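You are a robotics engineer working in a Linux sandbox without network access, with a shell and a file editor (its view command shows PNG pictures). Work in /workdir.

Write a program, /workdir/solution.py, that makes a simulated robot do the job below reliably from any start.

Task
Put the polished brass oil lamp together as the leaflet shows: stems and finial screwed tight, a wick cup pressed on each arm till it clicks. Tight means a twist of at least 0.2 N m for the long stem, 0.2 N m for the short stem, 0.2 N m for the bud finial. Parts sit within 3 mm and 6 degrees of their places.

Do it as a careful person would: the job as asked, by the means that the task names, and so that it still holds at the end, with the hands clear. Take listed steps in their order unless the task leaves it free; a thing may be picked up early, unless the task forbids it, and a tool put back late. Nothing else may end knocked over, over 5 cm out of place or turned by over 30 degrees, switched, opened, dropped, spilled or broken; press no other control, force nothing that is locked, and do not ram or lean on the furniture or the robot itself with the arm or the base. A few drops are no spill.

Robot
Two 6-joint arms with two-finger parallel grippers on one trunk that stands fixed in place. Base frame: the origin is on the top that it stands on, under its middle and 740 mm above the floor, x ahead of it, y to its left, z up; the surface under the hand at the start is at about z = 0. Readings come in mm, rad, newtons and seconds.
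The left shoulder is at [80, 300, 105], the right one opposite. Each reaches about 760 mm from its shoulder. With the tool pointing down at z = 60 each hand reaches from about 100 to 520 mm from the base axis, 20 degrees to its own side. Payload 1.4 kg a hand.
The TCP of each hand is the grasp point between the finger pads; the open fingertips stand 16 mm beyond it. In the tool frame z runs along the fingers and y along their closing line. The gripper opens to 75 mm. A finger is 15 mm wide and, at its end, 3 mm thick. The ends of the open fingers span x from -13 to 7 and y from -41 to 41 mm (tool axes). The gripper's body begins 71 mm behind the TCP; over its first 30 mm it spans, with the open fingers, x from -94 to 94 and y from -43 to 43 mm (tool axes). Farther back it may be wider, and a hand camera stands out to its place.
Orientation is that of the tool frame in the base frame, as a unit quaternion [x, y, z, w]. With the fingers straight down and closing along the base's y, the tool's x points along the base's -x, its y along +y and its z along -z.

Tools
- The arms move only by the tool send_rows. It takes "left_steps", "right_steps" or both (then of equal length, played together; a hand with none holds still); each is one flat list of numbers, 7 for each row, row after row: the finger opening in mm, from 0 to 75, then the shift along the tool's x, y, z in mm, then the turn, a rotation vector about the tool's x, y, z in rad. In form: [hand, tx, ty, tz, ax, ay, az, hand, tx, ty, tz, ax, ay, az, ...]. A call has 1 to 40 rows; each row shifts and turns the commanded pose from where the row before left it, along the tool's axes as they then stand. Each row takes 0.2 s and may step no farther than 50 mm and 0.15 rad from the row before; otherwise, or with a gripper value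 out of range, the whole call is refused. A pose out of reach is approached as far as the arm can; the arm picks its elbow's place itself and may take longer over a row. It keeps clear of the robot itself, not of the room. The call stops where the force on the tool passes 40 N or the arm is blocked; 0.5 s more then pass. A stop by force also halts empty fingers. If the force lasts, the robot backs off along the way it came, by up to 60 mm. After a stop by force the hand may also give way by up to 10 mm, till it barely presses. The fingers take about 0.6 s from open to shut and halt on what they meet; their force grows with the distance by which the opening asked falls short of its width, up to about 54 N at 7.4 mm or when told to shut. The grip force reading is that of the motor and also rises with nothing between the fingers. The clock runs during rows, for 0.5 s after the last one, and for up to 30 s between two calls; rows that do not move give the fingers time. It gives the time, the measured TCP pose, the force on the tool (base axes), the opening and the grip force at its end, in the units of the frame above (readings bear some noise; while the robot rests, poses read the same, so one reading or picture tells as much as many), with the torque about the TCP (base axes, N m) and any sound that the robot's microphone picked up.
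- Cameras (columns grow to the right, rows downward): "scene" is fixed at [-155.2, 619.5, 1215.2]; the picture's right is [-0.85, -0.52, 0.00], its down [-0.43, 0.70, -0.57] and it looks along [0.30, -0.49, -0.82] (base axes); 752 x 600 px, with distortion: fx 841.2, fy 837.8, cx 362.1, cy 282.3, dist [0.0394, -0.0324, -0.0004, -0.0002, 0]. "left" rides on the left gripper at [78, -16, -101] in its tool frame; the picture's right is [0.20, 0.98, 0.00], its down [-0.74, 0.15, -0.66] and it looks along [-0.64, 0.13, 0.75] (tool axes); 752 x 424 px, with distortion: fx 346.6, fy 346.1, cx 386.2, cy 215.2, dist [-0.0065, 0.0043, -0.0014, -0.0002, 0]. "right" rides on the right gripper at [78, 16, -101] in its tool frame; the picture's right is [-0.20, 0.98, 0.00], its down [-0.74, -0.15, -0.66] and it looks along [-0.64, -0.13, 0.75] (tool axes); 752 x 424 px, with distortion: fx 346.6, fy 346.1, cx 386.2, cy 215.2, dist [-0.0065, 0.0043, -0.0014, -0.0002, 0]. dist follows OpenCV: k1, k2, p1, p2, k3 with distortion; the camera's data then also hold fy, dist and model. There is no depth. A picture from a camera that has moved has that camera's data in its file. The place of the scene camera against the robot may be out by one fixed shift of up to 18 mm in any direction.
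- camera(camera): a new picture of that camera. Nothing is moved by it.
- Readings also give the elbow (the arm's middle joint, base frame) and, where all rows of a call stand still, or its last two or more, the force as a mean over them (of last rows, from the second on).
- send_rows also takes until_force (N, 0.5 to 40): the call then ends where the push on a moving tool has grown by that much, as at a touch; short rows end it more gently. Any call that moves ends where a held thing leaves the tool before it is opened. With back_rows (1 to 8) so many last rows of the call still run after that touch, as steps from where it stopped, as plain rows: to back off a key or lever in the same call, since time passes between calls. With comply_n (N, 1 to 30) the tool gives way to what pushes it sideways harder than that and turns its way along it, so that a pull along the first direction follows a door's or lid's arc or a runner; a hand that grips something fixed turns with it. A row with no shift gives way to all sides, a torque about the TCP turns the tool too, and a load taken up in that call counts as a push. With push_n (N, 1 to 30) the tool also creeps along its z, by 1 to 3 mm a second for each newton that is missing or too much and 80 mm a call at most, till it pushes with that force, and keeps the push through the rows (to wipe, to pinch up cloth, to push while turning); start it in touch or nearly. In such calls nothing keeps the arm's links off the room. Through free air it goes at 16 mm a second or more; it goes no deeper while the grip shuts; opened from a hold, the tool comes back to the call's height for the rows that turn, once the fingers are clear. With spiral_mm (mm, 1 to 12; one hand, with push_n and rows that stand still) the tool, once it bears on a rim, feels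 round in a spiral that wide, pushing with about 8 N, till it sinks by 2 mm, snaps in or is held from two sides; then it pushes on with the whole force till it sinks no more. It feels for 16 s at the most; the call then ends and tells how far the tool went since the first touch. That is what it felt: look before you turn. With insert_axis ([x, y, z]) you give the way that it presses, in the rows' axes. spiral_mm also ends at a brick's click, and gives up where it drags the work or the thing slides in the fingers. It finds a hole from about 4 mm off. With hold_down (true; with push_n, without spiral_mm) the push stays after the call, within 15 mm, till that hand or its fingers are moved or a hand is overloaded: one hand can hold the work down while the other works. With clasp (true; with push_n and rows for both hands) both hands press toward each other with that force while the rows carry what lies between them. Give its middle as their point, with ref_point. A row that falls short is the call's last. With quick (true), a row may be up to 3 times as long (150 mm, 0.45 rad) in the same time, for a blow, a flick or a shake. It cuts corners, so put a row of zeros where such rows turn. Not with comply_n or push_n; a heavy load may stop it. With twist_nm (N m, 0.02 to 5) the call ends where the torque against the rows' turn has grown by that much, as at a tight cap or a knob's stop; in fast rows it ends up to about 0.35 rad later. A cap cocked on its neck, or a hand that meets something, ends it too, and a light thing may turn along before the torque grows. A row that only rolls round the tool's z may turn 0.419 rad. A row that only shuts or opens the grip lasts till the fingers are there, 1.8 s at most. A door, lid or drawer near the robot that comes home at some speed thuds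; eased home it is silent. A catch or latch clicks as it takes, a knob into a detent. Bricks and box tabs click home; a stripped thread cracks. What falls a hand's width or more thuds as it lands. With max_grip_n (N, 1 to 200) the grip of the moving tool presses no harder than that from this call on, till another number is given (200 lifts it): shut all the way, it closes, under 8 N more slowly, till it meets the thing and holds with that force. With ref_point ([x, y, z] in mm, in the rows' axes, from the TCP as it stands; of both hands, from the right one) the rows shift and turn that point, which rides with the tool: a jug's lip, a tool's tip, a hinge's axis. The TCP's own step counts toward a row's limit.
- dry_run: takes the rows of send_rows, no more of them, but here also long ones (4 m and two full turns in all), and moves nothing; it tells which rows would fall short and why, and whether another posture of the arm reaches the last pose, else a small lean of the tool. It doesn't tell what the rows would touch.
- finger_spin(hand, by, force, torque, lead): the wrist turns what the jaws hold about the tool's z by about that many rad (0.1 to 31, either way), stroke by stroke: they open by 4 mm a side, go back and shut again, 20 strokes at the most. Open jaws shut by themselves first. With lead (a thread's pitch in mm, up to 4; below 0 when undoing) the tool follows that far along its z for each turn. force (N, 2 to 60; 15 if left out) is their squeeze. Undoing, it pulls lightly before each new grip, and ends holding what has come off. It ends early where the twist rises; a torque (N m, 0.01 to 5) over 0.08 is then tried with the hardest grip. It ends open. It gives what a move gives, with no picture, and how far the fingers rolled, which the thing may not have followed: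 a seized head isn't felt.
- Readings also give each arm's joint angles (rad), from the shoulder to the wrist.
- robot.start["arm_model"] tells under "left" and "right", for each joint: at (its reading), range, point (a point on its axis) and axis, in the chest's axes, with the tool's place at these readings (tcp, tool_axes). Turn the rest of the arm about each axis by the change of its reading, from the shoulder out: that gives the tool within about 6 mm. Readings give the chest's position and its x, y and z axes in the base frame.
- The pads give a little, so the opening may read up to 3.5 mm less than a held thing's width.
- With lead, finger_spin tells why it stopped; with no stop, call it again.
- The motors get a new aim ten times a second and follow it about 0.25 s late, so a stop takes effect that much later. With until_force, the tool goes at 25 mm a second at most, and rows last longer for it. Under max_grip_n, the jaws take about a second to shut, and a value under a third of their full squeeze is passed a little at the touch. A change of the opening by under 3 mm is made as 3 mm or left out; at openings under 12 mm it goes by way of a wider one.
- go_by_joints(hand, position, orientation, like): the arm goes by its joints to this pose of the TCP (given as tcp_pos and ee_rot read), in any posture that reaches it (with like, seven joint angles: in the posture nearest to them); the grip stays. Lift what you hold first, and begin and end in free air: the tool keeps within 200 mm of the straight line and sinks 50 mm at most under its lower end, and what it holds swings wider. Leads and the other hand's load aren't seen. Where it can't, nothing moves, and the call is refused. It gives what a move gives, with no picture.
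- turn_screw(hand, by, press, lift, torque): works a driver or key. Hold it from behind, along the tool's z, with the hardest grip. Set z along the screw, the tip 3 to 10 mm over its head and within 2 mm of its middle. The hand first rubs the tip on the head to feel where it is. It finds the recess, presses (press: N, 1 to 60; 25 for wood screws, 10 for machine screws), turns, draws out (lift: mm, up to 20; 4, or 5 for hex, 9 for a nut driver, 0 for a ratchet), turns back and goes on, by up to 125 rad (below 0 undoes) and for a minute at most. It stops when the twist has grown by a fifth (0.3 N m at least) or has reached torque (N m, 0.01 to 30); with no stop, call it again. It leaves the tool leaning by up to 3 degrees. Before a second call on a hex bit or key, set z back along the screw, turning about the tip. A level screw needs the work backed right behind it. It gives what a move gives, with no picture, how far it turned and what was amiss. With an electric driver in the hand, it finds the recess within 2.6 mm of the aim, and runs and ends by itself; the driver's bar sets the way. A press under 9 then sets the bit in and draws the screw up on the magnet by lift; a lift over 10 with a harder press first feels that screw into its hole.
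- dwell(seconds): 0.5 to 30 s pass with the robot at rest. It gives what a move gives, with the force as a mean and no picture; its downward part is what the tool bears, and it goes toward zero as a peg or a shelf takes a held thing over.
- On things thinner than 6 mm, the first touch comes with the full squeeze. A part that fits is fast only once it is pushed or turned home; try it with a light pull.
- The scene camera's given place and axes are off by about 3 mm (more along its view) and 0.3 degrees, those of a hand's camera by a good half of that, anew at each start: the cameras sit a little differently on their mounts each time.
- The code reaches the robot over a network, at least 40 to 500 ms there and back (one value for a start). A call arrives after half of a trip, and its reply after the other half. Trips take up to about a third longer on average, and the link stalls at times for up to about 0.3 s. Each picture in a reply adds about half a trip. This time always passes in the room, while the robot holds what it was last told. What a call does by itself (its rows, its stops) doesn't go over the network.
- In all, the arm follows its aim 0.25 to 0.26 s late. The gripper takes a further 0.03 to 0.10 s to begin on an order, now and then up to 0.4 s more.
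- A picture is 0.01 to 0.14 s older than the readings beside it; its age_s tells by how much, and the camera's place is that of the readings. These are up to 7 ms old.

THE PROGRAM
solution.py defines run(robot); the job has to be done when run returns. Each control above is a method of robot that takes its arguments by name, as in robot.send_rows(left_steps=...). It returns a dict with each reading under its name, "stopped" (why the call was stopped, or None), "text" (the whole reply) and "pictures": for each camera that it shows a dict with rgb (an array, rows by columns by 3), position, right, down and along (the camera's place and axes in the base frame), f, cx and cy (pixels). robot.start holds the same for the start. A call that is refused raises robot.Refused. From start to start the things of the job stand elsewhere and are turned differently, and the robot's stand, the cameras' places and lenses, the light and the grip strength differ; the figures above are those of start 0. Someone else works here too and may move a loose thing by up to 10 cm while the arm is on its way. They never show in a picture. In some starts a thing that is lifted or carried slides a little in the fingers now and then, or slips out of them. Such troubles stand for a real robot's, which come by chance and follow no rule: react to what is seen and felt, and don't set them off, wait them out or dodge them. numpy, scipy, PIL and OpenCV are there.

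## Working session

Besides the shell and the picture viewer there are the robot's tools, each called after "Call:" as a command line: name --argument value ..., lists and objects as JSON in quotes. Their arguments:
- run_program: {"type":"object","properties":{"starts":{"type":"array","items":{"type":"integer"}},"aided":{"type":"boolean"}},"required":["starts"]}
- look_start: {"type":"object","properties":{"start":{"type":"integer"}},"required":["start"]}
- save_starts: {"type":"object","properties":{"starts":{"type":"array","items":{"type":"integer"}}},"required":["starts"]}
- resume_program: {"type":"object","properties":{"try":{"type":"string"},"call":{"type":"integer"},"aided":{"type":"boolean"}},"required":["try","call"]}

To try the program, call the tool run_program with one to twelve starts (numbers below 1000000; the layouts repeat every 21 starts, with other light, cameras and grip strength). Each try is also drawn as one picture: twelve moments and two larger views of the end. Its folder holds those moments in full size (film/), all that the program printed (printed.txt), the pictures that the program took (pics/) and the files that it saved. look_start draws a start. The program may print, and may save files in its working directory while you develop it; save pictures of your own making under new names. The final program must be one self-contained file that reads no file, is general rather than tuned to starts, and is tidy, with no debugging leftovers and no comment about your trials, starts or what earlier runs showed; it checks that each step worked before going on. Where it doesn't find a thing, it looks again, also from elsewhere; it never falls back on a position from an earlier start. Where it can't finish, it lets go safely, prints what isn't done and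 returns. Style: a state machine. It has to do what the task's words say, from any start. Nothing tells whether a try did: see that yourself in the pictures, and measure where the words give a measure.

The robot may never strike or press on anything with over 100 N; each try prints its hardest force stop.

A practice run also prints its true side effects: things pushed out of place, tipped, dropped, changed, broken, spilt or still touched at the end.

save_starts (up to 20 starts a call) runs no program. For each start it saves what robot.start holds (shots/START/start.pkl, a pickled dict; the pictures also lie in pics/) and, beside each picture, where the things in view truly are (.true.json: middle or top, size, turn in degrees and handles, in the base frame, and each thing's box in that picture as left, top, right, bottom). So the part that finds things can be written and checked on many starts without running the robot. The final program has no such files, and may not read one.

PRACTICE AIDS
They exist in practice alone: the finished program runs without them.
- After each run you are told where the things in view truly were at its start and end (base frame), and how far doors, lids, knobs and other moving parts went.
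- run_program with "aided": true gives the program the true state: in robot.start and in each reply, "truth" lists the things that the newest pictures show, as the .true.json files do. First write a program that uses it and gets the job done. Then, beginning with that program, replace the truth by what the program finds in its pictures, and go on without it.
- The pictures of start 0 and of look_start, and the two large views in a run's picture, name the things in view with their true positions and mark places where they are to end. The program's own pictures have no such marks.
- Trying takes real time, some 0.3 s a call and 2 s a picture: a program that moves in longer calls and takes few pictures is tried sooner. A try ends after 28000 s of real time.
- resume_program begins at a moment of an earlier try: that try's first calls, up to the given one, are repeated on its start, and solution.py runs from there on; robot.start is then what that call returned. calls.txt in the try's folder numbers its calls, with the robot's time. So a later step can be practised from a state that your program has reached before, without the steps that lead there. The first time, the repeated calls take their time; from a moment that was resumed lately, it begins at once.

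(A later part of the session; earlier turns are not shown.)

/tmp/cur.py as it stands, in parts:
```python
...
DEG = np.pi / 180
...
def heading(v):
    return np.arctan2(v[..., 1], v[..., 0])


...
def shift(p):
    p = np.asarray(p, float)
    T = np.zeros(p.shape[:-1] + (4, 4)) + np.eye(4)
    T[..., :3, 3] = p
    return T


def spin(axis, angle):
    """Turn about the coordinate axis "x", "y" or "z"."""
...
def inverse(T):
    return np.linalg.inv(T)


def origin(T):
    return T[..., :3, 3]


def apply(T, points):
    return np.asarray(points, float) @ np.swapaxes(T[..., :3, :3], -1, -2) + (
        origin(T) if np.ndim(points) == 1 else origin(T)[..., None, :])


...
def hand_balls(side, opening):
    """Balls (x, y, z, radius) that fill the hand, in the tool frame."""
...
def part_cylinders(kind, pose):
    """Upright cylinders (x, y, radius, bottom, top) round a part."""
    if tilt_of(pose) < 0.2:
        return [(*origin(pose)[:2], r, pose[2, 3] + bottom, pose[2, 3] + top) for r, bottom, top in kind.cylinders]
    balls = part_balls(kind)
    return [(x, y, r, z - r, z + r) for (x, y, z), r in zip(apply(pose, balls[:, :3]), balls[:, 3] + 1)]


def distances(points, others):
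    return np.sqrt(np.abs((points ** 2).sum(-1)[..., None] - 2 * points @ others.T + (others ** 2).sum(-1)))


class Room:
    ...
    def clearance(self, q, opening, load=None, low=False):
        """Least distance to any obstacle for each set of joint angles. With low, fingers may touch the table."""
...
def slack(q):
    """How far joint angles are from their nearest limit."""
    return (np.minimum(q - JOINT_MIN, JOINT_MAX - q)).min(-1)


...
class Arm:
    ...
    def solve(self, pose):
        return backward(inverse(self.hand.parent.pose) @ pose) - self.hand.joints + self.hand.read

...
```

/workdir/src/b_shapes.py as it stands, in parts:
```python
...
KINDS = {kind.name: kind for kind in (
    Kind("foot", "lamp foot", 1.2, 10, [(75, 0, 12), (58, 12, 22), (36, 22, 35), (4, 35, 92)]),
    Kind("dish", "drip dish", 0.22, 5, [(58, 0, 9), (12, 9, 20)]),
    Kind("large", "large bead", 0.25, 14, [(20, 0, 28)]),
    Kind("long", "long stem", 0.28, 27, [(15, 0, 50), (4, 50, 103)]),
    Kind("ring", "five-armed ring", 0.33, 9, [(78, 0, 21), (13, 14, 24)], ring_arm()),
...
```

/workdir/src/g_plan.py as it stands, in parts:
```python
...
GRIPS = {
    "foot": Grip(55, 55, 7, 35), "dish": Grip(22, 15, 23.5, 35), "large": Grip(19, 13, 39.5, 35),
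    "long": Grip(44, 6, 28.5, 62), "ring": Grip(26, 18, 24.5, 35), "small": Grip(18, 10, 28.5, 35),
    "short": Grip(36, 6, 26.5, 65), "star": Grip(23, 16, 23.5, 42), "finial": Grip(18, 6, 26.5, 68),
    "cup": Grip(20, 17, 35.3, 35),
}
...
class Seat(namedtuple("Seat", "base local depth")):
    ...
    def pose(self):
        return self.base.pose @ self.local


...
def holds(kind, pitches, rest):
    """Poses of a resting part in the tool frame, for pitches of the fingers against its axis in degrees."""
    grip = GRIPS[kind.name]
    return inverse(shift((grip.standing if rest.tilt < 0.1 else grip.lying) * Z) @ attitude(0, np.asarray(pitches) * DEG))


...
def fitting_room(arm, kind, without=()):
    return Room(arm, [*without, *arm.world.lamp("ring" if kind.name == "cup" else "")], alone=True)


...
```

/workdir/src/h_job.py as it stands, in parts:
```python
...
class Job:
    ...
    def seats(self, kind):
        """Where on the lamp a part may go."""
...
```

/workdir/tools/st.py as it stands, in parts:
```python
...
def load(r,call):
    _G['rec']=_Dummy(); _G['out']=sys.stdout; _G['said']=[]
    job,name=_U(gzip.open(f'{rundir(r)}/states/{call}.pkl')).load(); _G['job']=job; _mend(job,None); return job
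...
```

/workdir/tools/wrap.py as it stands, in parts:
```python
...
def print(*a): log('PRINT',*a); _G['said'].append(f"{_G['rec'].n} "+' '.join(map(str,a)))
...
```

```bash
cd /workdir && sed -n 1,340p src/h_job.py
```

```text
# --------------------------------------------------------------------------------------------------------- job

ORDER = ["dish", "large", "long", "ring", "small", "short", "star", "finial"] + ["cup"] * 5
# Heights on the lamp of each part's underside and of the tip of the rod that it goes on.
STACK = {"dish": (34.4, 91), "large": (54.5, 91), "long": (82.4, 91), "ring": (132.4, 185.3), "small": (156.3, 185.3),
         "short": (176.3, 185.3), "star": (214.3, 245.3), "finial": (236, 245.3)}
LAMP_CYLINDERS = [(60, 0, 45), (20, 45, 290), (87, 132, 168), (43, 214, 228)]
SITE = np.array([270.0, 0, 0])          # where both arms reach all of the lamp
# Twists in N m. The stems get more than the finial, or tightening that would turn them on, and the star with them.
SNUG, TIGHT = 0.15, 0.28
FULL_TWIST = {"long": 0.45, "short": 0.6, "finial": 0.4}
THREAD = 1.25                           # mm for a turn
HARDEST_PUSH = 32                       # N


class Job:
    """The state machine. Each state is a method that returns the next state."""

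    def __init__(self, robot):
        self.robot, self.world = robot, World(robot)
        self.arms = left, right = [Arm(robot, self.world, side) for side in SIDES]
        left.other, right.other = right, left
        self.rng = np.random.default_rng(0)
        self.todo = [KINDS[name] for name in ORDER]
        self.arm, self.part, self.seat = left, None, None
        self.site = None                # where the foot is to stand; None once it is there
        self.steps, self.failures = Counter(), Counter()
        self.inspected, self.cleared = [], []
        self.corrections = 0            # how often the part has been gripped again on the lamp

    def run(self):
        state = self.survey
        while state:
            state = self.step(state)

    def step(self, state):
        """Runs one state. Too much trouble or too many states for one part lead to the end."""
        stage = len(self.todo)
        self.steps[stage] += 1
        try:
            following = state()
        except (Trouble, self.robot.Refused) as trouble:
            print(f"{state.__name__}: {trouble}")
            self.failures[stage] += 1
            following = None if state == self.finish else self.recover
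        return following and (following if self.failures[stage] < 12 and self.steps[stage] < 100 else self.finish)

    # ---- looking

    def view(self, rooms, point, distance=250, elevation=50 * DEG, beyond=-12 * DEG, variety=0.0):
        """Looks at a point with the hand that can do so best."""
        options = [(cost + variety * self.rng.random(), room.arm, tool)
                   for room in rooms for cost, tool in zip(*view_poses(room, point, distance, elevation, beyond))]
        for cost, arm, tool in sorted(options, key=lambda option: option[0])[:3]:
            if np.isfinite(cost):
                try:
                    if not rooms[0].other:
                        arm.other.park()
                    arm.travel(tool)
                except NoWay:
                    continue
                return self.world.look(arm.side)
        return []

    def inspect(self, point):
        """Takes a near look at a place on the table, each time from somewhere else."""
        before = self.inspections(point)
        self.inspected.append(point)
        self.view([Room(arm, alone=True) for arm in self.arms], point, 230 if before else 250, variety=3.0 * bool(before))

    def inspections(self, point):
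        return sum(norm(point - other) < 40 for other in self.inspected)

    def clear_doubts(self):
        """Inspects all brass that has not been recognised for certain."""
        world = self.world
        for _ in range(30):
            doubts = [place for place in world.leads + [part.centre for part in world.loose() if not part.sure]
                      if self.inspections(place) < 3]
            if not doubts:
                break
            last = self.inspected[-1] if self.inspected else 600 * Y
            self.inspect(min(doubts, key=lambda place: norm(place - last)))

    def search(self, found):
        """Looks all over the table until something is found."""
        world = self.world
        for _ in range(3):
            for arm in self.arms:
                arm.park()
            places = np.stack(grid(np.arange(-120, 800, 50), np.arange(-900, 901, 50), [10]), -1).astype(float)
            reach = distances(places[:, :2], STAND[3:, :2]).min(1)
            x, y, _ = apply(inverse(world.leaflet_pose()), places).T
            world.unseen = places[(reach < 720) & (distances(places[:, :2], STAND[:, :2]).min(1) > 75)
                                  & ((x < -15) | (np.abs(y) > LEAFLET_WIDTH / 2)) & (world.from_edge(places) > 0)]
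            self.inspected = self.inspected[-1:]
            world.look("scene")
            self.clear_doubts()
            while len(world.unseen) and not found():
                last = self.inspected[-1] if self.inspected else SITE
                nearest = np.argmin(norm(world.unseen - last) + norm(world.unseen - SITE))
                place, world.unseen = world.unseen[nearest], np.delete(world.unseen, nearest, 0)
                self.inspect(place)
                self.clear_doubts()
            world.unseen = world.unseen[:0]
            if found():
                return
            for part in world.loose():
                part.sure, part.detail = False, 0.0
        self.failures[len(self.todo)] += 12
        raise Trouble("a part is nowhere to be seen")

    def watch(self, point, elevation=20 * DEG, variety=0.0):
        """Brings the free hand to where it sees a point of the lamp."""
        return self.view([Room(self.arm.other)], point, 250, elevation, 0.0, variety + 0.3 * self.failures[len(self.todo)])

    def look_with_both(self):
        return self.world.look(self.arm.other.side) + self.world.look(self.arm.side)

    # ---- getting ready

    def survey(self):
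        world = self.world
        world.look("scene")
        world.find_leaflet()
        for arm in self.arms:
            world.take_picture(arm.side)
            swing = arm.goal[0]
            arm.swing_to(backward(shift(300 * towards(swing) + 200 * Z) @ attitude(swing, 25 * DEG)))
        for widest in (75, 25):
            for arm in self.arms:
                postures = np.array([arm.resting(outward * DEG) for outward in range(widest, 24, -10)])
                arm.swing_to(postures[np.argmax(np.minimum(Room(arm).clearance(postures, arm.opening), 25))])
            world.look("scene")
            world.find_leaflet()
        return self.take_stock

    def take_stock(self):
        world = self.world
        if not world.foot:
            self.search(lambda: world.foot)
        for arm in self.arms[::-1]:
            self.view([Room(arm, alone=True)], origin(world.foot.pose), 330, 42 * DEG)
        self.clear_doubts()
        start = origin(world.foot.pose) * (1, 1, 0)
        sites = SITE + np.stack(grid(np.arange(-25, 36, 10), np.arange(-40, 41, 10), [0]), -1)
        self.site = min(sites, key=lambda site: 60 * len(self.in_the_way(start, site)) + norm(site - SITE))
        return self.make_room

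    def in_the_way(self, start, end):
        def blocks(part):
            balls = part_balls(part.kind)
            centres = apply(part.pose, balls[:, :3])
            return (np.minimum(segment_distance(centres, start, end), norm(centres - end) - 22) - balls[:, 3]).min() < 90

        return list(filter(blocks, self.world.loose()))

    def lane(self):
        here = origin(self.world.foot.pose) * (1, 1, 0)
        return [here, here if self.site is None else self.site]

    def hemmed_in(self, part):
        """Whether the half-built lamp would make a part hard to grip when its turn comes."""
        if part in self.cleared or ORDER.index(part.kind.name) <= ORDER.index("ring") or norm(part.centre - self.site) > 230:
            return False
        rooms = [Room(arm, [part], alone=True, extra=[(*self.site[:2], *size) for size in LAMP_CYLINDERS]) for arm in self.arms]
        return all(grasp.cost > 3.2 for room in rooms for grasp in grasps(room, part.kind, part.pose))

    def make_room(self):
        """Takes away what lies between the foot and its site, and what lies too near to that."""
        start, end = self.lane()
        there = norm(end - start) < 12
        parts = list(filter(self.hemmed_in, self.world.loose())) if there else self.in_the_way(start, end)
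        if parts:
            self.part = parts[self.failures[len(self.todo)] % len(parts)]
            self.cleared.append(self.part)
            return self.pick
        if not there:
            return self.slide_foot
        self.site = None
        return self.choose

    def slide_foot(self):
        world, foot = self.world, self.world.foot
        start, end = self.lane()
        height, opening = GRIPS["foot"].standing * Z, 40
        places = np.linspace(start, end, 3 + int(norm(end - start) / 8)) + height
        options = []
        for arm in self.arms:
            bearings = heading(places - origin(arm.hand.parent.pose))
            for aside, pitch in itertools.product((-0.4, 0, 0.4), (25, 35, 45)):
                turns = attitude(bearings + aside, np.full(len(places), pitch * DEG))
                stages = np.concatenate([shift(places) @ turns, (shift(places + 60 * Z) @ turns)[[0, -1]]])
                options.append((strain(Room(arm, [foot], alone=True), stages[None], opening, 3)[0], arm, turns))
        cost, arm, turns = min(options, key=lambda option: option[0])
        if not np.isfinite(cost):
            raise Trouble("the foot cannot be brought within reach of both arms")
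        self.arm = arm
        arm.other.park()
        arm.opening = opening
        arm.travel(shift(places[0] + 65 * Z) @ turns[0])
        for above in (50, 0):
            if foot not in world.look(arm.side) or norm(self.lane()[0] - start) > 20:
                raise Trouble("the foot is not where it was seen")
            arm.line(shift(origin(foot.pose) + height + above * Z) @ turns[0])
        arm.settle(2)
        arm.grip(0)
        arm.push = 5 * unit(end - start)
        try:
            arm.through(shift(places) @ turns)
            while (end - origin(arm.hand.pose)) @ unit(end - start) > 5 and norm(arm.push) < 12:
                log("drag", origin(arm.hand.pose) - end, arm.force)  # DEV
                arm.push += 1.5 * unit(end - start)
                arm.send([arm.goal])
        finally:
            arm.relax()
            foot.put(None, shift(origin(arm.hand.pose) * (1, 1, 0)), resting_sigma(foot.local, 6, 0.01))
            arm.grip(opening)
        arm.lift(65)
        self.view([Room(arm, alone=True)], origin(foot.pose), 300, 42 * DEG)
        return self.make_room

    # ---- fetching

    def choose(self):
        """Settles on the next part."""
        world = self.world
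        if self.site is not None:
            return self.make_room
        if not self.todo:
            return self.look_over

        def candidates():
            return [part for part in world.loose(self.todo[0]) if part.sure]

        if not candidates():
            self.search(candidates)
        self.part = min(candidates(), key=lambda part: norm(part.centre - world.foot.centre) + 500 * tilt_of(part.pose))
        return self.pick

    def seats(self, kind):
        """Where on the lamp a part may go."""
        foot, rings = self.world.foot, self.world.lamp("ring")
        if kind.name == "cup" and rings:
            pegs = spin("z", np.arange(5) * FIFTH) @ shift([ARM_LENGTH, 0, 13.8])
            return [Seat(rings[0], peg, 7.0) for peg in pegs
                    if all(norm(origin(peg) - origin(cup.local)) > 30 for cup in self.world.lamp("cup"))]
        bottom, tip = STACK[kind.name]
        yaw = heading(rings[0].local[:3, 0]) if rings else np.pi - heading(foot.pose[:3, 0])
        return [Seat(foot, shift(bottom * Z) @ spin("z", yaw), tip - bottom)]

    def fitting_costs(self, kind):
        usual = {(arm, pitch): 0.0 for arm in self.arms for pitch in PITCHES if abs(pitch - GRIPS[kind.name].pitch) < 8}
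        return self.site is None and fitting_costs(self.arms, kind, self.seats(kind)) or usual

    def plan_grasp(self, part):
        """The best grasp, and whether the part can be fitted with it."""
        world, kind = self.world, part.kind
        found = [grasp for arm in self.arms for grasp in grasps(Room(arm, [part], alone=True), kind, part.pose)]
        costs = self.fitting_costs(kind)
        direct = direct_grasps(found, costs) if self.site is None else []
        if direct and direct[0].cost < 6:
            return direct[0], True
        best, plan = (direct[0].cost, (direct[0], True)) if direct else (np.inf, None)
        for grasp in sorted(found, key=lambda grasp: grasp.cost)[:6]:
            cost = grasp.cost + best_put_down(world, grasp.arm, part, grasp.hold, self.lane(), costs)[0]
            if cost < best:
                best, plan = cost, (grasp, False)
        log("indirect", best, [d.cost for d in direct[:1]])  # DEV
        if not plan:
            raise Trouble(f"the {kind.title} cannot be gripped where it lies")
        return plan

    def pick(self):
        world, part, kind = self.world, self.part, self.part.kind
        grasp, direct = self.plan_grasp(part)
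        log("grasp", kind.name, part.centre, grasp.arm.side, grasp.pitch, grasp.cost, direct, "lean", (part.pose @ inverse(grasp.hold))[2, 1] / DEG)  # DEV
        arm = self.arm = grasp.arm
        self.seat, planned = None, part.pose

        def tool(share):
            return backed_off(part.pose @ inverse(grasp.hold), share)

        def still_there():
            seen = part in world.look(arm.side)
            return part in world.parts and norm(origin(part.pose) - origin(planned)) < 20, seen

        arm.other.park()
        arm.opening = 75 if Room(arm).clearance(arm.solve(tool(1))[None], 75)[0] > 10 else grasp.opening
        arm.travel(tool(1))
        there, seen = still_there()
        if there:
            arm.opening = grasp.opening
            arm.line(tool(0.7))
            arm.settle(2.5)
            there, seen_again = still_there()
        if not there or not (seen or seen_again):
            if part in world.parts:
                part.sure, part.detail = False, 0.0
            raise Trouble(f"the {kind.title} is not where it was seen")
        arm.line(tool(0), step=6)
        if arm.settle(1.2, tries=3) and still_there()[0]:
            arm.line(tool(0))
            if arm.settle(1.2, tries=4):
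                self.take_hold()
                arm.line(backed_off(arm.aim))
                world.look(arm.side)
                return self.fit if direct else self.put_down
        world.bad_poses.append(arm.aim)
        raise Trouble(f"the fingers did not get round the {kind.title}")

    def close_on(self, part):
        arm = self.arm
        arm.grip(0)
        if abs(arm.width - GRIPS[part.kind.name].width) > 4:
            self.world.bad_poses.append(arm.aim)
            raise Trouble(f"the fingers did not close on the {part.kind.title} as they should")

    def take_hold(self):
        arm, part = self.arm, self.part
        self.close_on(part)
        part.put(arm.hand, squared(inverse(arm.hand.pose) @ part.pose, part.kind), [1.5, 0.6, 1.5, 0.02, 0.05, 0.02])
        arm.carry(part)

    def put_down(self):
        world, arm, part, kind = self.world, self.arm, self.part, self.part.kind
        cost, pose = best_put_down(world, arm, part, part.local, self.lane(), self.fitting_costs(kind))
        if pose is None:
            raise Trouble(f"there is no place to put the {kind.title} down")
        log("put down", origin(pose), cost)  # DEV
        self.seat = None
        arm.other.park()
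        arm.travel(backed_off(pose @ inverse(squared(part.local, kind))))
        self.allow_for_sliding()
        world.look(arm.side)
        arm.settle(3)
        arm.line(shift(-3 * Z) @ pose @ inverse(squared(part.local, kind)), step=6)
        self.let_go(None, laid(part.pose, rest_of(kind, pose)), resting_sigma(pose, 4, 0.1))
        arm.line(backed_off(arm.aim))
        world.look(arm.side)
```

```bash
cd /workdir && sed -n 341,660p src/h_job.py
```

```text
        return self.choose

    def allow_for_sliding(self):
        self.part.loosen([2, 0, 2, 0, 0.04, 0])

    def let_go(self, parent, local, sigma):
        self.part.put(parent, local, sigma)
        self.arm.carry(None)
        self.arm.relax()
        self.arm.grip(open_width(self.part.kind))

    # ---- fitting

    def tool_over_seat(self, height):
        return shift(height * Z) @ self.seat.pose @ inverse(self.part.local)

    def off_seat(self):
        return origin(self.part.pose) - origin(self.seat.pose)

    def fit(self):
        """Brings the held part over its seat and lowers it onto the rod or peg."""
        world, arm, part, kind = self.world, self.arm, self.part, self.part.kind
        room = fitting_room(arm, kind)
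        cost, self.seat = min((best_fitting(room, kind, part.local, seat, not kind.round) for seat in self.seats(kind)),
                              key=lambda fitting: fitting[0])
        log("fit cost", cost)  # DEV
        if not np.isfinite(cost):
            raise Trouble(f"the {kind.title} cannot be fitted as it is held")
        depth = self.seat.depth
        arm.other.park()
        arm.travel(self.tool_over_seat(depth + 22))
        self.watch(origin(self.seat.pose) + depth * Z)
        arm.heard, self.corrections = "", 0
        for _ in range(4):
            self.align(depth + 6)
            sunk = self.enter(depth)
            if kind.screwed:
                self.turn_by(-55 * DEG)
            elif sunk:
                return self.press if kind.name == "cup" else self.lower
            if not self.withdraw():
                return self.screw if kind.screwed else self.step_back
        raise Trouble(f"the {kind.title} does not go on")

    def align(self, height):
        for attempt in range(6):
            if attempt == 0 or not seen:
                self.allow_for_sliding()
                self.shaken(3.0 * attempt)
            found = self.look_with_both()
            seen = self.part in found and any(part in found for part in self.world.lamp())
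            off = self.off_seat() - height * Z
            log("align", seen, off, tilt_of(self.part.pose) / DEG)  # DEV
            if seen and attempt and norm(off[:2]) < 0.8 and abs(off[2]) < 3:
                return
            if seen:
                self.arm.line(self.tool_over_seat(height), step=5)
                self.arm.settle(0.7, point=origin(self.part.local))
            else:
                self.watch(self.part.centre, variety=3.0)
        if not seen:
            raise Trouble(f"the {self.part.kind.title} and the lamp are not both in sight")

    def enter(self, depth):
        """Lowers the part over the tip, and feels round for the hole if it rests on the tip."""
        arm = self.arm
        arm.line(self.tool_over_seat(depth - 9), step=2)
        for radius in (3, 5, None):
            off = self.off_seat()
            log("enter", off - depth * Z)  # DEV
            if off[2] < depth - 3.5 and norm(off[:2]) < 6:
                return True
            if radius:
                share = np.arange(1, 25) / 24
                arm.through(shift(radius * np.sin(np.pi * share)[:, None] * towards(25 * share)) @ arm.aim)
                self.world.foot.loosen([0.5, 0.5, 0, 0, 0, 0])
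        return False

    def withdraw(self):
        """Takes the held part off the lamp if it follows a light pull. If it has caught, it is left there."""
        part, seat = self.part, self.seat
        if self.arm.yields_to(5 if part.kind.screwed else 3.5):
            self.arm.line(self.tool_over_seat(seat.depth + 20), step=6)
            return True
        self.leave_on_lamp(1.5)
        return False

    def leave_on_lamp(self, doubt):
        part, seat = self.part, self.seat
        local = shift(max(0, self.off_seat()[2]) * Z) @ seat.local @ spin("z", self.twist_on_seat())
        self.let_go(seat.base, local, [0.5, 0.5, doubt, 0.005, 0.005, 0.04])

    def twist_on_seat(self):
        return heading((inverse(self.seat.pose) @ self.part.pose)[:3, 0])

    def lower(self):
        """Slides a plain part down its rod and leaves it there."""
        arm = self.arm
        arm.line(self.tool_over_seat(-3), step=4)
        if self.part.kind.name == "star":
            self.look_with_both()
            arm.line(self.tool_over_seat(-3))
        log("lowered", self.off_seat())  # DEV
        self.leave_on_lamp(3.0)
        return self.step_back

    def step_back(self):
        self.arm.lift(max(35, self.seat.depth + 10))
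        return self.check

    def turn_by(self, angle, step=0.12, **options):
        """Turns the hand about the lamp's axis."""
        count = 1 + int(abs(angle) / step)
        turns = spin("z", angle * np.arange(1, count + 1) / count)
        return self.arm.through(about(origin(self.seat.pose), turns) @ self.arm.aim, **options)

    def screw(self):
        """Runs a stem or the finial down in quick strokes, and tightens it in a slow one."""
        world, arm, part = self.world, self.arm, self.part
        opening = open_width(part.kind)
        arm.other.park()
        first, last, pitch = best_stroke(Room(arm, [part]), origin(part.pose) + 10 * Z, opening)
        log("stroke", first / DEG, last / DEG, pitch / DEG)  # DEV

        def tool(yaw):
            return shift(origin(part.pose) + 9 * Z) @ attitude(yaw, pitch)

        def stroke(twist, slow):
            """Turns the part clockwise and lets go. Returns whether it met the twist."""
            self.turn_by(wrap(first - heading(arm.aim[:3, 2])))
            world.look(arm.side)
            arm.line(tool(first))
            arm.settle(1.2 if slow else 2.0, tries=4 if slow else 2)
            self.close_on(part)
            met = self.turn_by(-min(first - last, 0.99 if slow else np.pi), 0.025 if slow else 0.12, twist_nm=twist)
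            turned = wrap(first - heading(arm.hand.pose[:3, 2]))
            log("stroke", twist, met, turned / DEG, arm.torque[2], self.off_seat()[2], arm.reply[arm.side + "_gripper_force"], _yaws())  # DEV
            arm.grip(opening)
            part.local = shift(-THREAD * turned / (2 * np.pi) * Z) @ part.local
            self.shaken(2.0 if met or slow else 0.5)
            world.look(arm.side)
            arm.bias = np.zeros(6)
            arm.line(tool(first - turned))
            return met

        if norm(origin(arm.aim) - origin(tool(0))) > 20:
            arm.opening = opening
            arm.travel(tool((first + last) / 2) @ shift(-60 * Z))
            world.look(arm.side)
        arm.line(tool(np.clip(heading(arm.aim[:3, 2]), last, first)), step=6)
        for _ in range(int(45 / (first - last)) + 4):
            if stroke(SNUG, False) and (stroke(FULL_TWIST[part.kind.name], True) or stroke(TIGHT, True)):
                part.fast = True
                self.turn_by(wrap((first + last) / 2 - heading(arm.aim[:3, 2])))
                arm.line(arm.aim @ shift(-60 * Z))
                self.watch(part.centre)
                return self.check
        raise Trouble(f"the {part.kind.title} does not get tight")

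    def shaken(self, by):
        """Allows for the lamp and its loose parts having moved a little."""
        world = self.world
        keyed = world.lamp("ring") + world.lamp("star")
        world.foot.loosen([by, by, 0, 0, 0, 0.02 * by * bool(keyed)])
        for part in keyed:
            part.loosen([0, 0, 0, 0, 0, 0.015 * by])

    def push_home(self):
        """Pushes down, harder and harder, until there is a click."""
        arm = self.arm
        for force in [*np.linspace(8, HARDEST_PUSH, 7), 12, 0]:
            if "snap" not in arm.heard or force < norm(arm.push):
                arm.push = -force * Z
                arm.send([arm.goal])
                log("press", force, arm.force, origin(arm.hand.pose) - origin(arm.aim), arm.heard)  # DEV

    def press(self):
        """Presses the held cup on its peg and leaves it there."""
        self.arm.line(self.tool_over_seat(0))
        self.push_home()
        self.leave_on_lamp(2.0)
        return self.step_back

    def press_on_top(self):
        """Presses with the fingertips on a cup that is on its peg but has not clicked."""
        fingertips = shift(self.part.kind.height * Z) @ attitude(0, 30 * DEG) @ shift(-FINGER[0, [0, 2, 1]] * (1, 0, 1))
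        self.reach_for_part(inverse(fingertips), 16)
        self.push_home()
        self.arm.relax()
        return self.step_back

    def check(self):
        """Makes sure that the part sits where it belongs."""
        world, part, kind, seat = self.world, self.part, self.part.kind, self.seat
        part.fast |= kind.name == "cup" and "snap" in self.arm.heard
        self.shaken(1.0)
        seen = part in self.look_with_both()
        for _ in range(3):
            if not seen:
                part.loosen([0.5, 0.5, 4, 0.02, 0.02, 0.1])
                seen = part in self.watch(part.centre, 28 * DEG, 3.0)
        if not seen:
            self.give_up_part()
            raise Trouble(f"the {kind.title} is not on the lamp")
        if kind.name == "star":
            self.watch(part.centre, 55 * DEG)
            self.seat = seat = self.seats(kind)[0]
        height, twist = self.off_seat()[2], wrap(self.twist_on_seat(), FIFTH) * (kind.name == "star")
        log("check", kind.name, self.off_seat(), twist / DEG, part.fast, _yaws())  # DEV
        if kind.screwed and not part.fast:
            return self.screw
        self.corrections += 1
        if kind.name == "cup" and not part.fast:
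            return self.press_on_top if self.corrections < 3 else self.grip_again
        if not part.fast and self.corrections < 4 and (height > 2.5 or abs(twist) > 2.5 * DEG):
            return self.grip_again
        part.put(seat.base, shift(origin(seat.local) - origin(part.local)) @ part.local,
                 [0.3, 0.3, 0.4, 0.003, 0.003, 0.015])
        self.todo.pop(0)
        self.part = self.seat = None
        return self.choose

    def give_up_part(self):
        self.world.dropped.add(self.part.kind)
        self.world.forget(self.part)
        self.part = self.seat = None

    def reach_for_part(self, hold, opening):
        """Brings a hand from above to the part on the lamp."""
        world, part, kind = self.world, self.part, self.part.kind
        here = self.seat._replace(local=shift(origin(part.local) - origin(self.seat.local)) @ self.seat.local)
        (cost, place), arm = min(((best_fitting(fitting_room(arm, kind, [part]), kind, hold, here, kind.name == "ring"), arm)
                                  for arm in self.arms), key=lambda way: way[0][0])
        if not np.isfinite(cost):
            raise Trouble(f"the {kind.title} cannot be reached on the lamp")
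        self.arm = arm
        arm.other.park()
        arm.opening, arm.heard = opening, ""
        arm.travel(shift((place.depth + 25) * Z) @ place.pose @ inverse(hold))
        self.watch(part.centre)
        for above in (20, 6):
            world.look(arm.side)
            arm.line(shift(above * Z) @ place.pose @ inverse(hold), step=6)
            arm.settle(1.0)
        arm.line(place.pose @ inverse(hold), step=3)

    def grip_again(self):
        """Takes hold of a part that is on the lamp but not as it should be."""
        part, kind = self.part, self.part.kind
        self.reach_for_part(holds(kind, GRIPS[kind.name].pitch, kind.usual_rest) @ spin("z", FIFTH / 2), open_width(kind))
        self.take_hold()
        twist = self.twist_on_seat()
        self.seat = self.seat._replace(local=self.seat.local @ spin("z", twist - wrap(twist, FIFTH) * (kind.name == "star")))
        if kind.name != "cup":
            return self.lower
        if self.withdraw():
            raise Trouble("the wick cup does not click")
        part.fast = True
        return self.step_back

    # ---- ending

    def recover(self):
        """Gets the hand free and clear after trouble."""
        world, arm, part, seat = self.world, self.arm, self.part, self.seat
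        over_seat = bool(arm.load and seat) and norm(self.off_seat()[:2]) < 10
        if arm.load and arm.width < 6:
            arm.carry(None)
            if over_seat:
                part.put(seat.base, shift(4 * part.kind.screwed * Z) @ seat.local, [0.5, 0.5, 3, 0.01, 0.01, 0.1])
            else:
                self.give_up_part()
        arm.relax()
        if arm.load and (not over_seat or self.off_seat()[2] > seat.depth + 4 or self.withdraw()):
            return self.put_down
        if arm.opening < 10:
            arm.grip(min(75, max(arm.width + 22, open_width(part.kind) if part else 0)))
        if self.part in world.loose():
            self.part.loosen([5, 5, 0, 0, 0, 0.1])
        if Room(arm, alone=True).clearance(arm.goal[None], arm.opening)[0] < 12 and slack(arm.solve(backed_off(arm.aim))) > 0:
            arm.line(backed_off(arm.aim))
        return self.check if self.part in world.lamp() else self.choose if world.foot else self.take_stock

    def look_over(self):
        """Looks at the finished lamp from both sides."""
        world, seen = self.world, []
        self.shaken(2.0)
        for attempt in range(3):
            for arm in self.arms:
                seen += self.view([Room(arm, alone=True)], world.foot.centre + 125 * Z, 280, 30 * DEG, 0.0, 2.0 * attempt)
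            missing = [cup for cup in world.lamp("cup") if cup not in seen]
            if not missing:
                log("over", [part.kind.name for part in world.lamp() if part not in seen], wrap(heading(world.lamp("star")[0].local[:3, 0]) - heading(world.lamp("ring")[0].local[:3, 0]), FIFTH) / DEG, _yaws())  # DEV
                return self.finish
        for self.part in missing:
            self.todo.append(self.part.kind)
            self.give_up_part()
        raise Trouble("a wick cup has come off")

    def finish(self):
        if self.todo:
            print("Not done:", ", ".join(kind.title for kind in self.todo))
        if self.todo and self.recover() == self.put_down:
            self.put_down()
        for arm in self.arms:
            arm.park()


def run(robot):
    Job(robot).run()
```

```bash
cd /workdir && cat src/e_world.py
```

```text
LEAFLET_WIDTH, LEAFLET_DEPTH, LEAFLET_HEIGHT, LEAFLET_LEAN = 420.0, 193.0, 265.0, 0.577


def resting_sigma(pose, across, yaw):
    """Uncertainty of a part on the table, given that of its place and its direction."""
    if 0.1 < tilt_of(pose) < 3:
        return [across, across, 0.7, 0.015, 0.015, yaw]
    return [across, across, 0.25, 0.002, 0.002, yaw]


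class World:
    """What the cameras have shown so far."""

    def __init__(self, robot):
        self.robot = robot
        self.belief = Belief()
        self.hands = {side: Hand(self.belief, side) for side in SIDES}
        self.scene_camera = None
        self.parts = []
        self.foot = None
        self.leads = []                 # places of brass that has not been recognised
        self.bad_poses = []             # tool poses at which something has gone wrong
        self.dropped = set()            # kinds of which one has fallen
        self.leaflet, self.leaflet_pixel, self.leaflet_evidence = None, None, -1.0
        self.scene_table = False        # where the scene camera has shown the table
        self.table_axes = np.eye(2)
        self.table_corners = (STAND[:, None, :2] + circle(60, 0, 8)[:, :2]).reshape(-1, 2)
        self.last_scene = None
        self.unseen = np.zeros((0, 3))  # places on the table that a search has still to look at

    def loose(self, kind=None):
        return [part for part in self.parts if not part.parent and part is not self.foot and kind in (None, part.kind)]

    def lamp(self, name=None):
        """The foot and what is on it."""
        return [part for part in self.parts if (part is self.foot or isinstance(part.parent, Part)) and name in (None, part.kind.name)]

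    def forget(self, part):
        self.parts.remove(part)
        self.belief.remove(part)

    def spread(self, frame, against, point):
        """Jacobian and covariance of one frame's pose against another, about a point."""
        jacobian = frame.jacobian(point) - against.jacobian(point)
        return jacobian, jacobian @ self.belief.cov @ jacobian.T

    def take_picture(self, name):
        data = self.robot.camera(camera=name)["pictures"][name]
        if name == "scene" and not self.scene_camera:
            pose = shift(data["position"])
            pose[:3, :3] = Rotation.from_matrix(np.c_[data["right"], data["down"], data["along"]]).as_matrix()
            self.scene_camera = Frame(self.belief, None, pose, [10, 10, 10, 0.006, 0.006, 0.006])
        picture = Picture(data, self.scene_camera if name == "scene" else self.hands[name].camera, list(self.hands.values()))
        if name == "scene":
            self.last_scene = picture
        self._find_table(picture)
        return picture

    def look(self, name):
        """Takes a picture and brings everything up to date. Returns the parts that were found in it."""
        picture = self.take_picture(name)
        seen = self._track(picture) + self._discover(picture)
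        if len(self.unseen):
            self.unseen = self.unseen[[not self._in_view(picture, place, 0.85, cover)
                                       for cover in [picture.cover(self.lamp())] for place in self.unseen]]
        return seen

    def _in_view(self, picture, place, detail, cover):
        around = place + circle(25, 0, 6)
        return (picture.detail(place) > detail and self._steep(picture, place) and picture.inside(picture.pixels(place))
                and not picture.hidden(around).any() and not sample(cover, picture.pixels(around)).all())

    def _measure(self, picture, part, new=False):
        jacobian, cov = self.spread(part, picture.camera, part.centre)
        fit = picture.fit(part.kind, part.pose, 2 * cov, picture.cover(other for other in self.parts if other is not part))
        if part.sure and fit.score > 0.55 and fit.shown > 0.12:
            if new:
                part.loosen([60, 60, 0, 0, 0, 0])
            surprise = fit.twist @ np.linalg.pinv(cov, 1e-12) @ fit.twist
            trust = min(1.0, 12 / (6 + surprise))
            self.belief.update(jacobian, trust * fit.information, trust * fit.pull)
        return fit

    def _track(self, picture):
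        def prominence(part):
            rim = apply(part.pose, circle(part.kind.radius, part.kind.height / 2, 8))
            return part.kind.size * picture.detail(part.centre) * (0.1 + np.mean(~picture.hidden(rim)))

        seen = []
        for part in sorted(self.parts, key=lambda part: (not part.sure, -prominence(part))):
            detail = picture.detail(part.centre)
            if detail * part.kind.size < 10 or detail < 0.6 and picture.camera is not self.scene_camera:
                continue
            fit = self._measure(picture, part)
            if not part.parent:
                area = picture.cover([part]) > 0
                gone = fit.score < 0.5 and fit.shown > 0.3 and area.any() and picture.table[area].mean() > 0.4
                doubtful = fit.shown > 0.7 and (fit.score < 0.45 and detail > 1.1 if part.sure else detail > 1.1 * part.detail)
                if part is self.foot:
                    if gone:
                        part.put(None, part.local, resting_sigma(part.local, 35, 0.3))
                elif gone or doubtful and self._steep(picture, part.centre):
                    self.forget(part)
                    if not gone:
                        self.leads.append(part.centre)
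                    continue
            if fit.score > 0.55 and fit.shown > 0.12:
                seen.append(part)
        return seen

    @staticmethod
    def _steep(picture, point):
        return unit(origin(picture.camera.pose) - point)[2] > 0.33

    def _blobs(self, picture):
        """Patches of brass on the table that no known part explains, the largest first, with their places."""
        brass = (picture.brass > 0.5) & ~grown(picture.cover(self.parts), 3)
        count, labels, stats, middles = cv2.connectedComponentsWithStats(shrunk(grown(brass, 1), 1).astype(np.uint8))
        for label in 1 + np.argsort(-stats[1:, cv2.CC_STAT_AREA]):
            place = picture.at_height(middles[label], 10)
            reach = min(norm(place - origin(hand.parent.pose)) for hand in self.hands.values())
            if stats[label, cv2.CC_STAT_AREA] > 170 * picture.detail(place) ** 2 and reach < 770 and self._steep(picture, place):
                blob = labels == label
                if picture.table[grown(blob, 4) & ~grown(blob, 2)].mean() > 0.3:
                    borders = cv2.findContours(blob.astype(np.uint8), cv2.RETR_EXTERNAL, cv2.CHAIN_APPROX_NONE)[0]
                    yield cv2.drawContours(blob.astype(np.uint8), borders, -1, 1, -1) > 0, place

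    def _discover(self, picture):
        self.leads = [lead for lead in self.leads if not self._in_view(picture, lead, 0.9, picture.cover([]))]
        found = []
        for blob, place in self._blobs(picture):
            others = picture.cover(self.parts)
            if others[blob].mean() > 128:
                continue
            fitted = Counter(part.kind.name for part in self.parts if part.parent or part is self.foot)
            kinds = [kind for name, kind in KINDS.items() if fitted[name] < (5 if name == "cup" else 1)]
            quality, kind, pose, shown = picture.recognise(blob, others, kinds, self.dropped)
            if quality > 0.72 and shown > 0.4:
                found.append(self._add(picture, kind, pose, quality > 0.82 and shown > (0.6 if kind.size > 110 else 0.85)))
            elif (all(norm(place - lead) > 40 for lead in self.leads)
                  and all(norm((place - part.centre)[:2]) > part.kind.size / 2 + 10 for part in self.parts)):
                self.leads.append(place)
        return [part for part in found if part in self.parts]

    def _add(self, picture, kind, pose, clear):
        rest = min(kind.rests, key=lambda rest: abs(rest.tilt - tilt_of(pose)))
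        part = Part(self.belief, kind, laid(pose, rest), resting_sigma(pose, 8, 0.1))
        part.detail = picture.detail(part.centre)
        part.sure = clear and part.detail * kind.size > (38 if kind.size < 50 or kind.size > 110 else 48)
        for other in self.loose():
            twin = other.kind is kind and kind.name != "cup" and part.sure and other.sure
            if twin or norm((other.centre - part.centre)[:2]) < 0.8 * min(kind.radius, other.kind.radius):
                self.forget(other)
        self.parts.append(part)
        self.leads = [lead for lead in self.leads if norm((lead - part.centre)[:2]) > kind.size / 2 + 15]
        if part.sure:
            self._measure(picture, part, new=True)
            if kind.name == "foot":
                self.foot = part
        return part

    def _find_table(self, picture):
        """The table is taken to be a rectangle round all that was seen of it, turned to follow its edges."""
        places = np.stack(np.meshgrid(np.arange(-600, 1400, 10), np.arange(-1200, 1200, 10), [0]), -1)[:, :, 0]
        pixels, from_scene = picture.pixels(places), picture.camera is self.scene_camera
        redness = sample(picture.redness * picture.table, pixels) * picture.inside(pixels)
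        redness *= from_scene or unit(origin(picture.camera.pose) - places)[..., 2] > 0.68
        if not redness.any():
            return
        table = grown(shrunk(redness > 0.6 * np.percentile(redness[redness > 0], 80), 3), 3)
        _, labels, stats, _ = cv2.connectedComponentsWithStats(table.astype(np.uint8))
        table &= stats[labels, cv2.CC_STAT_AREA] > (300 if from_scene else 80)
        points = np.vstack([places[table][:, :2], self.table_corners])
        self.table_corners = points[ConvexHull(points).vertices]
        if from_scene:
            self.scene_table |= table & picture.inside(pixels, 25)

            def on_edges(axes):
                along, ends = places[self.scene_table][:, :2] @ axes, self.table_corners @ axes
                return ((along < ends.min(0) + 25) | (along > ends.max(0) - 25)).sum()

            self.table_axes = max(spin("z", np.arange(-45, 45) * DEG)[:, :2, :2], key=on_edges)

    def from_edge(self, points):
        """How far points are inside the edge of the table."""
        along, ends = points[..., :2] @ self.table_axes, self.table_corners @ self.table_axes
        return np.minimum(along - ends.min(0), ends.max(0) - along).min(-1)

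    def find_leaflet(self):
        """Searches the last scene picture for the leaflet, and keeps the best find of all pictures."""
        def best(candidates, count):
            poses = spin("z", candidates[:, 0] * DEG) @ shift(candidates[:, [1, 2, 0]] * (1, 1, 0))
            evidence = np.concatenate([self._leaflet_evidence(poses[i:i + 800]) for i in range(0, len(poses), 800)])
            order = np.argsort(-evidence)[:count]
            return candidates[order], poses[order[0]], evidence[order[0]]

        candidates = best(np.stack(grid(np.arange(-70, 71, 5), np.arange(380, 760, 14), np.arange(-560, 561, 40)), -1), 40)[0]
        for step in (1, 1, 0.5, 0.25):
            around = np.stack(grid([-2.5, 0, 2.5], [-12, -5, 0, 5, 12], [-20, 0, 20]), -1) * step
            candidates, pose, evidence = best((candidates[:, None] + around).reshape(-1, 3), 20)
        if evidence > self.leaflet_evidence:
            self.leaflet, self.leaflet_evidence = pose, evidence
            self.leaflet_pixel = self.last_scene.pixels(origin(pose))

    def leaflet_pose(self):
        """The middle of the leaflet's lower edge, with x pointing into it."""
        return shift(self.last_scene.at_height(self.leaflet_pixel, 0) - origin(self.leaflet)) @ self.leaflet

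    def _leaflet_evidence(self, poses):
        """How well the leaflet's pale, leaning sheet at each pose stands out in the last scene picture."""
        picture = self.last_scene
        across, up = np.linspace(-1, 1, 11) * (LEAFLET_WIDTH / 2 - 15), np.linspace(20, LEAFLET_HEIGHT - 20, 4)
        border = np.array([(0, y, 0, 0, -1) for y in across] + [(LEAFLET_HEIGHT, y, 1, 0, 1) for y in across[::2]]
                          + [(z, side * LEAFLET_WIDTH / 2, 1, side, 0) for z in up for side in (-1, 1)])
        z, y, free, out_y, out_z = border.T
        edge, outward = np.c_[LEAFLET_LEAN * z, y, z], 11 * np.c_[LEAFLET_LEAN * out_z, out_y, out_z]
        shown = ~picture.hidden(apply(poses, edge).reshape(-1, 3)).reshape(len(poses), -1)
        inner, outer = (picture.pixels(apply(poses, edge + sign * outward)) for sign in (-1, 1))
        pale = np.log(cv2.morphologyEx(picture.rgb[..., 2], cv2.MORPH_CLOSE, np.ones((5, 5))) + 10)
        step = np.clip((sample(pale, inner) - sample(pale, outer)) / 0.2, -0.3, 1)
        table = picture.table.astype(np.float32)
        return (shown * step * (1 - sample(table, inner)) * np.maximum(free, sample(table, outer))).mean(1)
```

```bash
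cd /workdir && tools/py <<'E'
job=load('26.0',697)
w=job.world
kind=KINDS['cup']
print(origin(w.foot.pose))
for seat in job.seats(kind):
    print('peg',origin(seat.pose).round(0))
    for arm in job.arms:
        room=fitting_room(arm,kind)
        for pitch in (15,25,35,45,55):
            hold=holds(kind,pitch,kind.usual_rest)
            spins=np.arange(45)*8*DEG
            poses=seat.pose@spin('z',spins)
            stages=[shift(h*Z) for h in np.linspace(0,seat.depth+25,3)]
            tools=poses[:,None]@np.array(stages)@inverse(hold)
            q=arm.solve(tools); sp=slack(q).min(1)
            gap=room.clearance(q.reshape(-1,6),GRIPS['cup'].width+14).reshape(-1,3).min(1)
            ok=sp>0.04
            if ok.any():
                i=np.argmax(np.where(ok,gap,-99))
                print('  ',arm.side,pitch,'n',ok.sum(),'best gap %.1f slack %.2f yaw %.0f'%(gap[i],sp[i],heading(tools[i,0,:3,2])/DEG),q[i,0].round(2), 'yaws', (heading(tools[ok,0,:3,2])/DEG).min().round(), (heading(tools[ok,0,:3,2])/DEG).max().round())
E
```

```text
[274.3  37.5  -0. ]
peg [337.  62. 145.]
   left 25 n 14 best gap -11.4 slack 0.14 yaw 4 [-0.7  0.2  1.4  1.3 -0.3 -0.8] yaws -91.0 12.0
   left 35 n 16 best gap -13.7 slack 0.11 yaw -99 [-0.5  0.2  1.4  1.3  0.6  1.1] yaws -99.0 20.0
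   left 45 n 18 best gap -5.1 slack 0.05 yaw -107 [-0.5  0.3  1.4  1.4  0.8  1.4] yaws -107.0 29.0
   left 55 n 18 best gap -2.6 slack 0.09 yaw -107 [-0.4  0.3  1.5  1.3  1.   1.5] yaws -107.0 29.0
   right 25 n 9 best gap -12.1 slack 0.20 yaw 36 [0.9 0.5 1.  1.2 0.1 0.2] yaws 20.0 85.0
   right 35 n 15 best gap -12.9 slack 0.34 yaw 12 [1.  0.4 1.2 1.1 0.4 0.7] yaws -4.0 109.0
   right 45 n 17 best gap -13.9 slack 0.35 yaw 109 [ 0.8  0.4  1.2  1.  -0.7 -1. ] yaws -12.0 117.0
   right 55 n 17 best gap -12.4 slack 0.31 yaw 117 [ 0.7  0.5  1.2  1.1 -0.9 -1.2] yaws -11.0 117.0
peg [271. 106. 145.]
   left 15 n 11 best gap -13.0 slack 0.11 yaw -28 [-0.7  0.   1.6  1.3 -0.1 -0.2] yaws -84.0 -4.0
   left 25 n 16 best gap -1.7 slack 0.13 yaw -91 [-0.6 -0.   1.7  1.3  0.4  0.9] yaws -99.0 20.0
   left 35 n 16 best gap 14.5 slack 0.32 yaw -83 [-0.6 -0.2  1.9  1.1  0.5  0.8] yaws -99.0 20.0
   left 45 n 17 best gap 18.9 slack 0.45 yaw -83 [-0.5 -0.2  2.   1.   0.6  0.8] yaws -107.0 21.0
   left 55 n 17 best gap 20.3 slack 0.60 yaw -83 [-0.4 -0.3  2.1  0.8  0.8  0.8] yaws -107.0 21.0
   right 25 n 9 best gap -7.7 slack 0.20 yaw 77 [ 1.1  0.5  1.   1.1 -0.1 -0.3] yaws 28.0 93.0
   right 35 n 14 best gap -13.4 slack 0.52 yaw 85 [ 1.1  0.3  1.3  0.9 -0.2 -0.4] yaws 12.0 117.0
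   right 45 n 16 best gap -13.9 slack 0.23 yaw 4 [1.3 0.5 1.1 1.1 0.7 1. ] yaws 4.0 125.0
   right 55 n 18 best gap -12.2 slack 0.14 yaw -3 [1.4 0.6 1.1 1.2 0.9 1.3] yaws -3.0 133.0
peg [209.  56. 146.]
   left 15 n 11 best gap -13.2 slack 0.10 yaw -76 [-1.   0.   1.6  1.3  0.1  0.3] yaws -99.0 -20.0
   left 25 n 16 best gap -1.9 slack 0.21 yaw -20 [-1.1 -0.1  1.8  1.2 -0.3 -0.6] yaws -115.0 4.0
   left 35 n 16 best gap 14.5 slack 0.36 yaw -20 [-1.1 -0.2  1.9  1.1 -0.4 -0.7] yaws -115.0 4.0
   left 45 n 17 best gap 18.9 slack 0.51 yaw -20 [-1.2 -0.3  2.   0.9 -0.6 -0.7] yaws -123.0 4.0
   left 55 n 16 best gap 20.3 slack 0.68 yaw -19 [-1.3 -0.4  2.2  0.7 -0.7 -0.7] yaws -115.0 5.0
   right 15 n 9 best gap -13.4 slack 0.07 yaw 44 [1.2 0.4 1.1 1.3 0.1 0.4] yaws 36.0 101.0
   right 25 n 15 best gap -9.4 slack 0.11 yaw 12 [1.3 0.3 1.2 1.3 0.4 1. ] yaws 12.0 125.0
   right 35 n 17 best gap 7.0 slack 0.13 yaw 4 [1.3 0.3 1.3 1.3 0.6 1.2] yaws 4.0 133.0
   right 45 n 19 best gap 14.5 slack 0.04 yaw -4 [1.4 0.3 1.3 1.4 0.8 1.4] yaws -4.0 141.0
   right 55 n 19 best gap 8.5 slack 0.53 yaw 13 [1.5 0.1 1.7 0.9 0.9 1. ] yaws -3.0 141.0
peg [237. -18. 146.]
   left 15 n 3 best gap -18.5 slack 0.04 yaw -68 [-1.   0.3  1.3  1.3  0.1  0.2] yaws -68.0 -52.0
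   left 25 n 15 best gap -8.2 slack 0.11 yaw -107 [-1.   0.2  1.4  1.3  0.3  0.9] yaws -115.0 -4.0
   left 35 n 17 best gap -10.4 slack 0.07 yaw 4 [-1.2  0.2  1.4  1.3 -0.6 -1.2] yaws -123.0 4.0
   left 45 n 17 best gap -5.1 slack 0.15 yaw 4 [-1.3  0.2  1.5  1.3 -0.8 -1.2] yaws -123.0 4.0
   left 55 n 17 best gap -2.6 slack 0.22 yaw 5 [-1.3  0.2  1.6  1.2 -0.9 -1.3] yaws -123.0 5.0
   right 15 n 15 best gap -13.9 slack 0.05 yaw 117 [ 1.   0.2  1.4  1.3 -0.2 -1. ] yaws 4.0 117.0
   right 25 n 18 best gap -2.5 slack 0.41 yaw 53 [ 1.  -0.   1.7  1.   0.   0.1] yaws -12.0 125.0
   right 35 n 18 best gap 14.3 slack 0.63 yaw 53 [ 1.1 -0.2  1.9  0.8  0.1  0.1] yaws -12.0 125.0
   right 45 n 19 best gap 18.5 slack 0.85 yaw 53 [ 1.1 -0.3  2.1  0.6  0.1  0.1] yaws -12.0 133.0
   right 55 n 18 best gap 19.9 slack 0.75 yaw 53 [ 1.1 -0.4  2.2  0.3  0.1  0.1] yaws -11.0 125.0
peg [316. -15. 146.]
   left 25 n 12 best gap -8.2 slack 0.24 yaw -36 [-0.9  0.3  1.3  1.2 -0.1 -0.2] yaws -91.0 -4.0
   left 35 n 15 best gap -13.6 slack 0.54 yaw -44 [-0.9  0.2  1.6  0.9 -0.1 -0.1] yaws -107.0 4.0
   left 45 n 17 best gap -16.2 slack 0.06 yaw -115 [-0.7  0.4  1.3  1.3  0.8  1.3] yaws -115.0 13.0
   left 55 n 17 best gap -21.7 slack 0.28 yaw 13 [-1.1  0.3  1.4  1.1 -0.9 -1.2] yaws -115.0 13.0
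   right 15 n 10 best gap -13.8 slack 0.10 yaw 69 [ 0.9  0.4  1.2  1.3 -0.1 -0.4] yaws 12.0 85.0
   right 25 n 16 best gap -6.3 slack 0.09 yaw 109 [ 0.8  0.3  1.3  1.3 -0.4 -1.1] yaws -12.0 109.0
   right 35 n 18 best gap 10.5 slack 0.09 yaw 117 [ 0.7  0.3  1.3  1.3 -0.6 -1.3] yaws -20.0 117.0
   right 45 n 18 best gap 13.9 slack 0.16 yaw 117 [ 0.6  0.3  1.4  1.2 -0.8 -1.4] yaws -20.0 117.0
   right 55 n 18 best gap 16.0 slack 0.21 yaw 117 [ 0.6  0.3  1.5  1.2 -1.  -1.4] yaws -19.0 117.0
```

```bash
cd /workdir && tools/py <<'E'
job=load('26.0',697)
w=job.world
kind=KINDS['cup']
seats=job.seats(kind)
seat=seats[1]
arm=job.arms[0]
room=fitting_room(arm,kind)
things=room.things
nb=np.array([c for s in seats if s is not seat for c in part_cylinders(kind,s.pose)])
def gap(tool,cyl,opening):
    b=hand_balls('left',opening); c=apply(tool,b[:,:3])
    across=distances(c[:,:2],cyl[:,:2])-cyl[:,2]
    up=np.maximum(cyl[:,3]-c[:,2:],c[:,2:]-cyl[:,4])
    g=np.where((across>0)&(up>0),np.hypot(across,up),np.maximum(across,up)).min(-1)-b[:,3]
    return g.min(),g.argmin()
for name,cyl in (('lamp',things),('neigh',nb)):
  print(name,'      '+' '.join('%7d'%o for o in range(0,100,10)))
  for pitch in (35,45,55,65,75,85):
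    hold=holds(kind,pitch,kind.usual_rest)
    row=[]
    for off in range(0,100,10):
        P=seat.pose@spin('z',np.pi+off*DEG)
        r=min(gap(shift(h*Z)@P@inverse(hold),cyl,49) for h in (0,16,32))
        row.append('%4.0f/%-2d'%r)
    print(pitch,'       ',' '.join(row))
E
```

```text
lamp             0      10      20      30      40      50      60      70      80      90
35           16/12   12/26    7/23    2/23   -4/23   -9/23  -13/23  -14/23  -14/22  -17/24
45           21/5    16/19   11/19    5/19    0/19   -4/19   -7/19  -11/23  -14/23  -14/23
55           22/3    18/17   13/19    8/19    3/19   -1/19   -5/19   -8/19  -10/23  -14/22
65           22/1    18/17   14/17   10/17    6/19    1/19   -3/19   -7/19   -8/19  -11/22
75           20/1    17/15   14/15   10/17    7/17    4/19   -1/19   -5/19   -8/19  -10/21
85           19/1    15/15   12/15   10/15    7/17    4/17    1/19   -3/19   -7/19   -8/21
neigh             0      10      20      30      40      50      60      70      80      90
35           29/5    27/19   26/19   25/20   22/20   21/20   21/20   23/20   26/22   29/22
45           30/1    28/17   27/17   25/18   22/20   19/20   19/20   19/22   20/22   23/22
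55           29/1    28/17   28/17   25/18   21/20   18/20   15/22   14/22   14/22   16/22
65           29/1    28/15   28/17   25/18   21/20   16/22   11/22    8/22    8/22   10/22
75           29/1    28/15   29/17   26/18   20/20   14/22    7/22    3/22    2/22    3/24
85           29/1    29/15   28/16   26/18   20/20   12/22    4/22   -1/22   -7/24   -9/28
```

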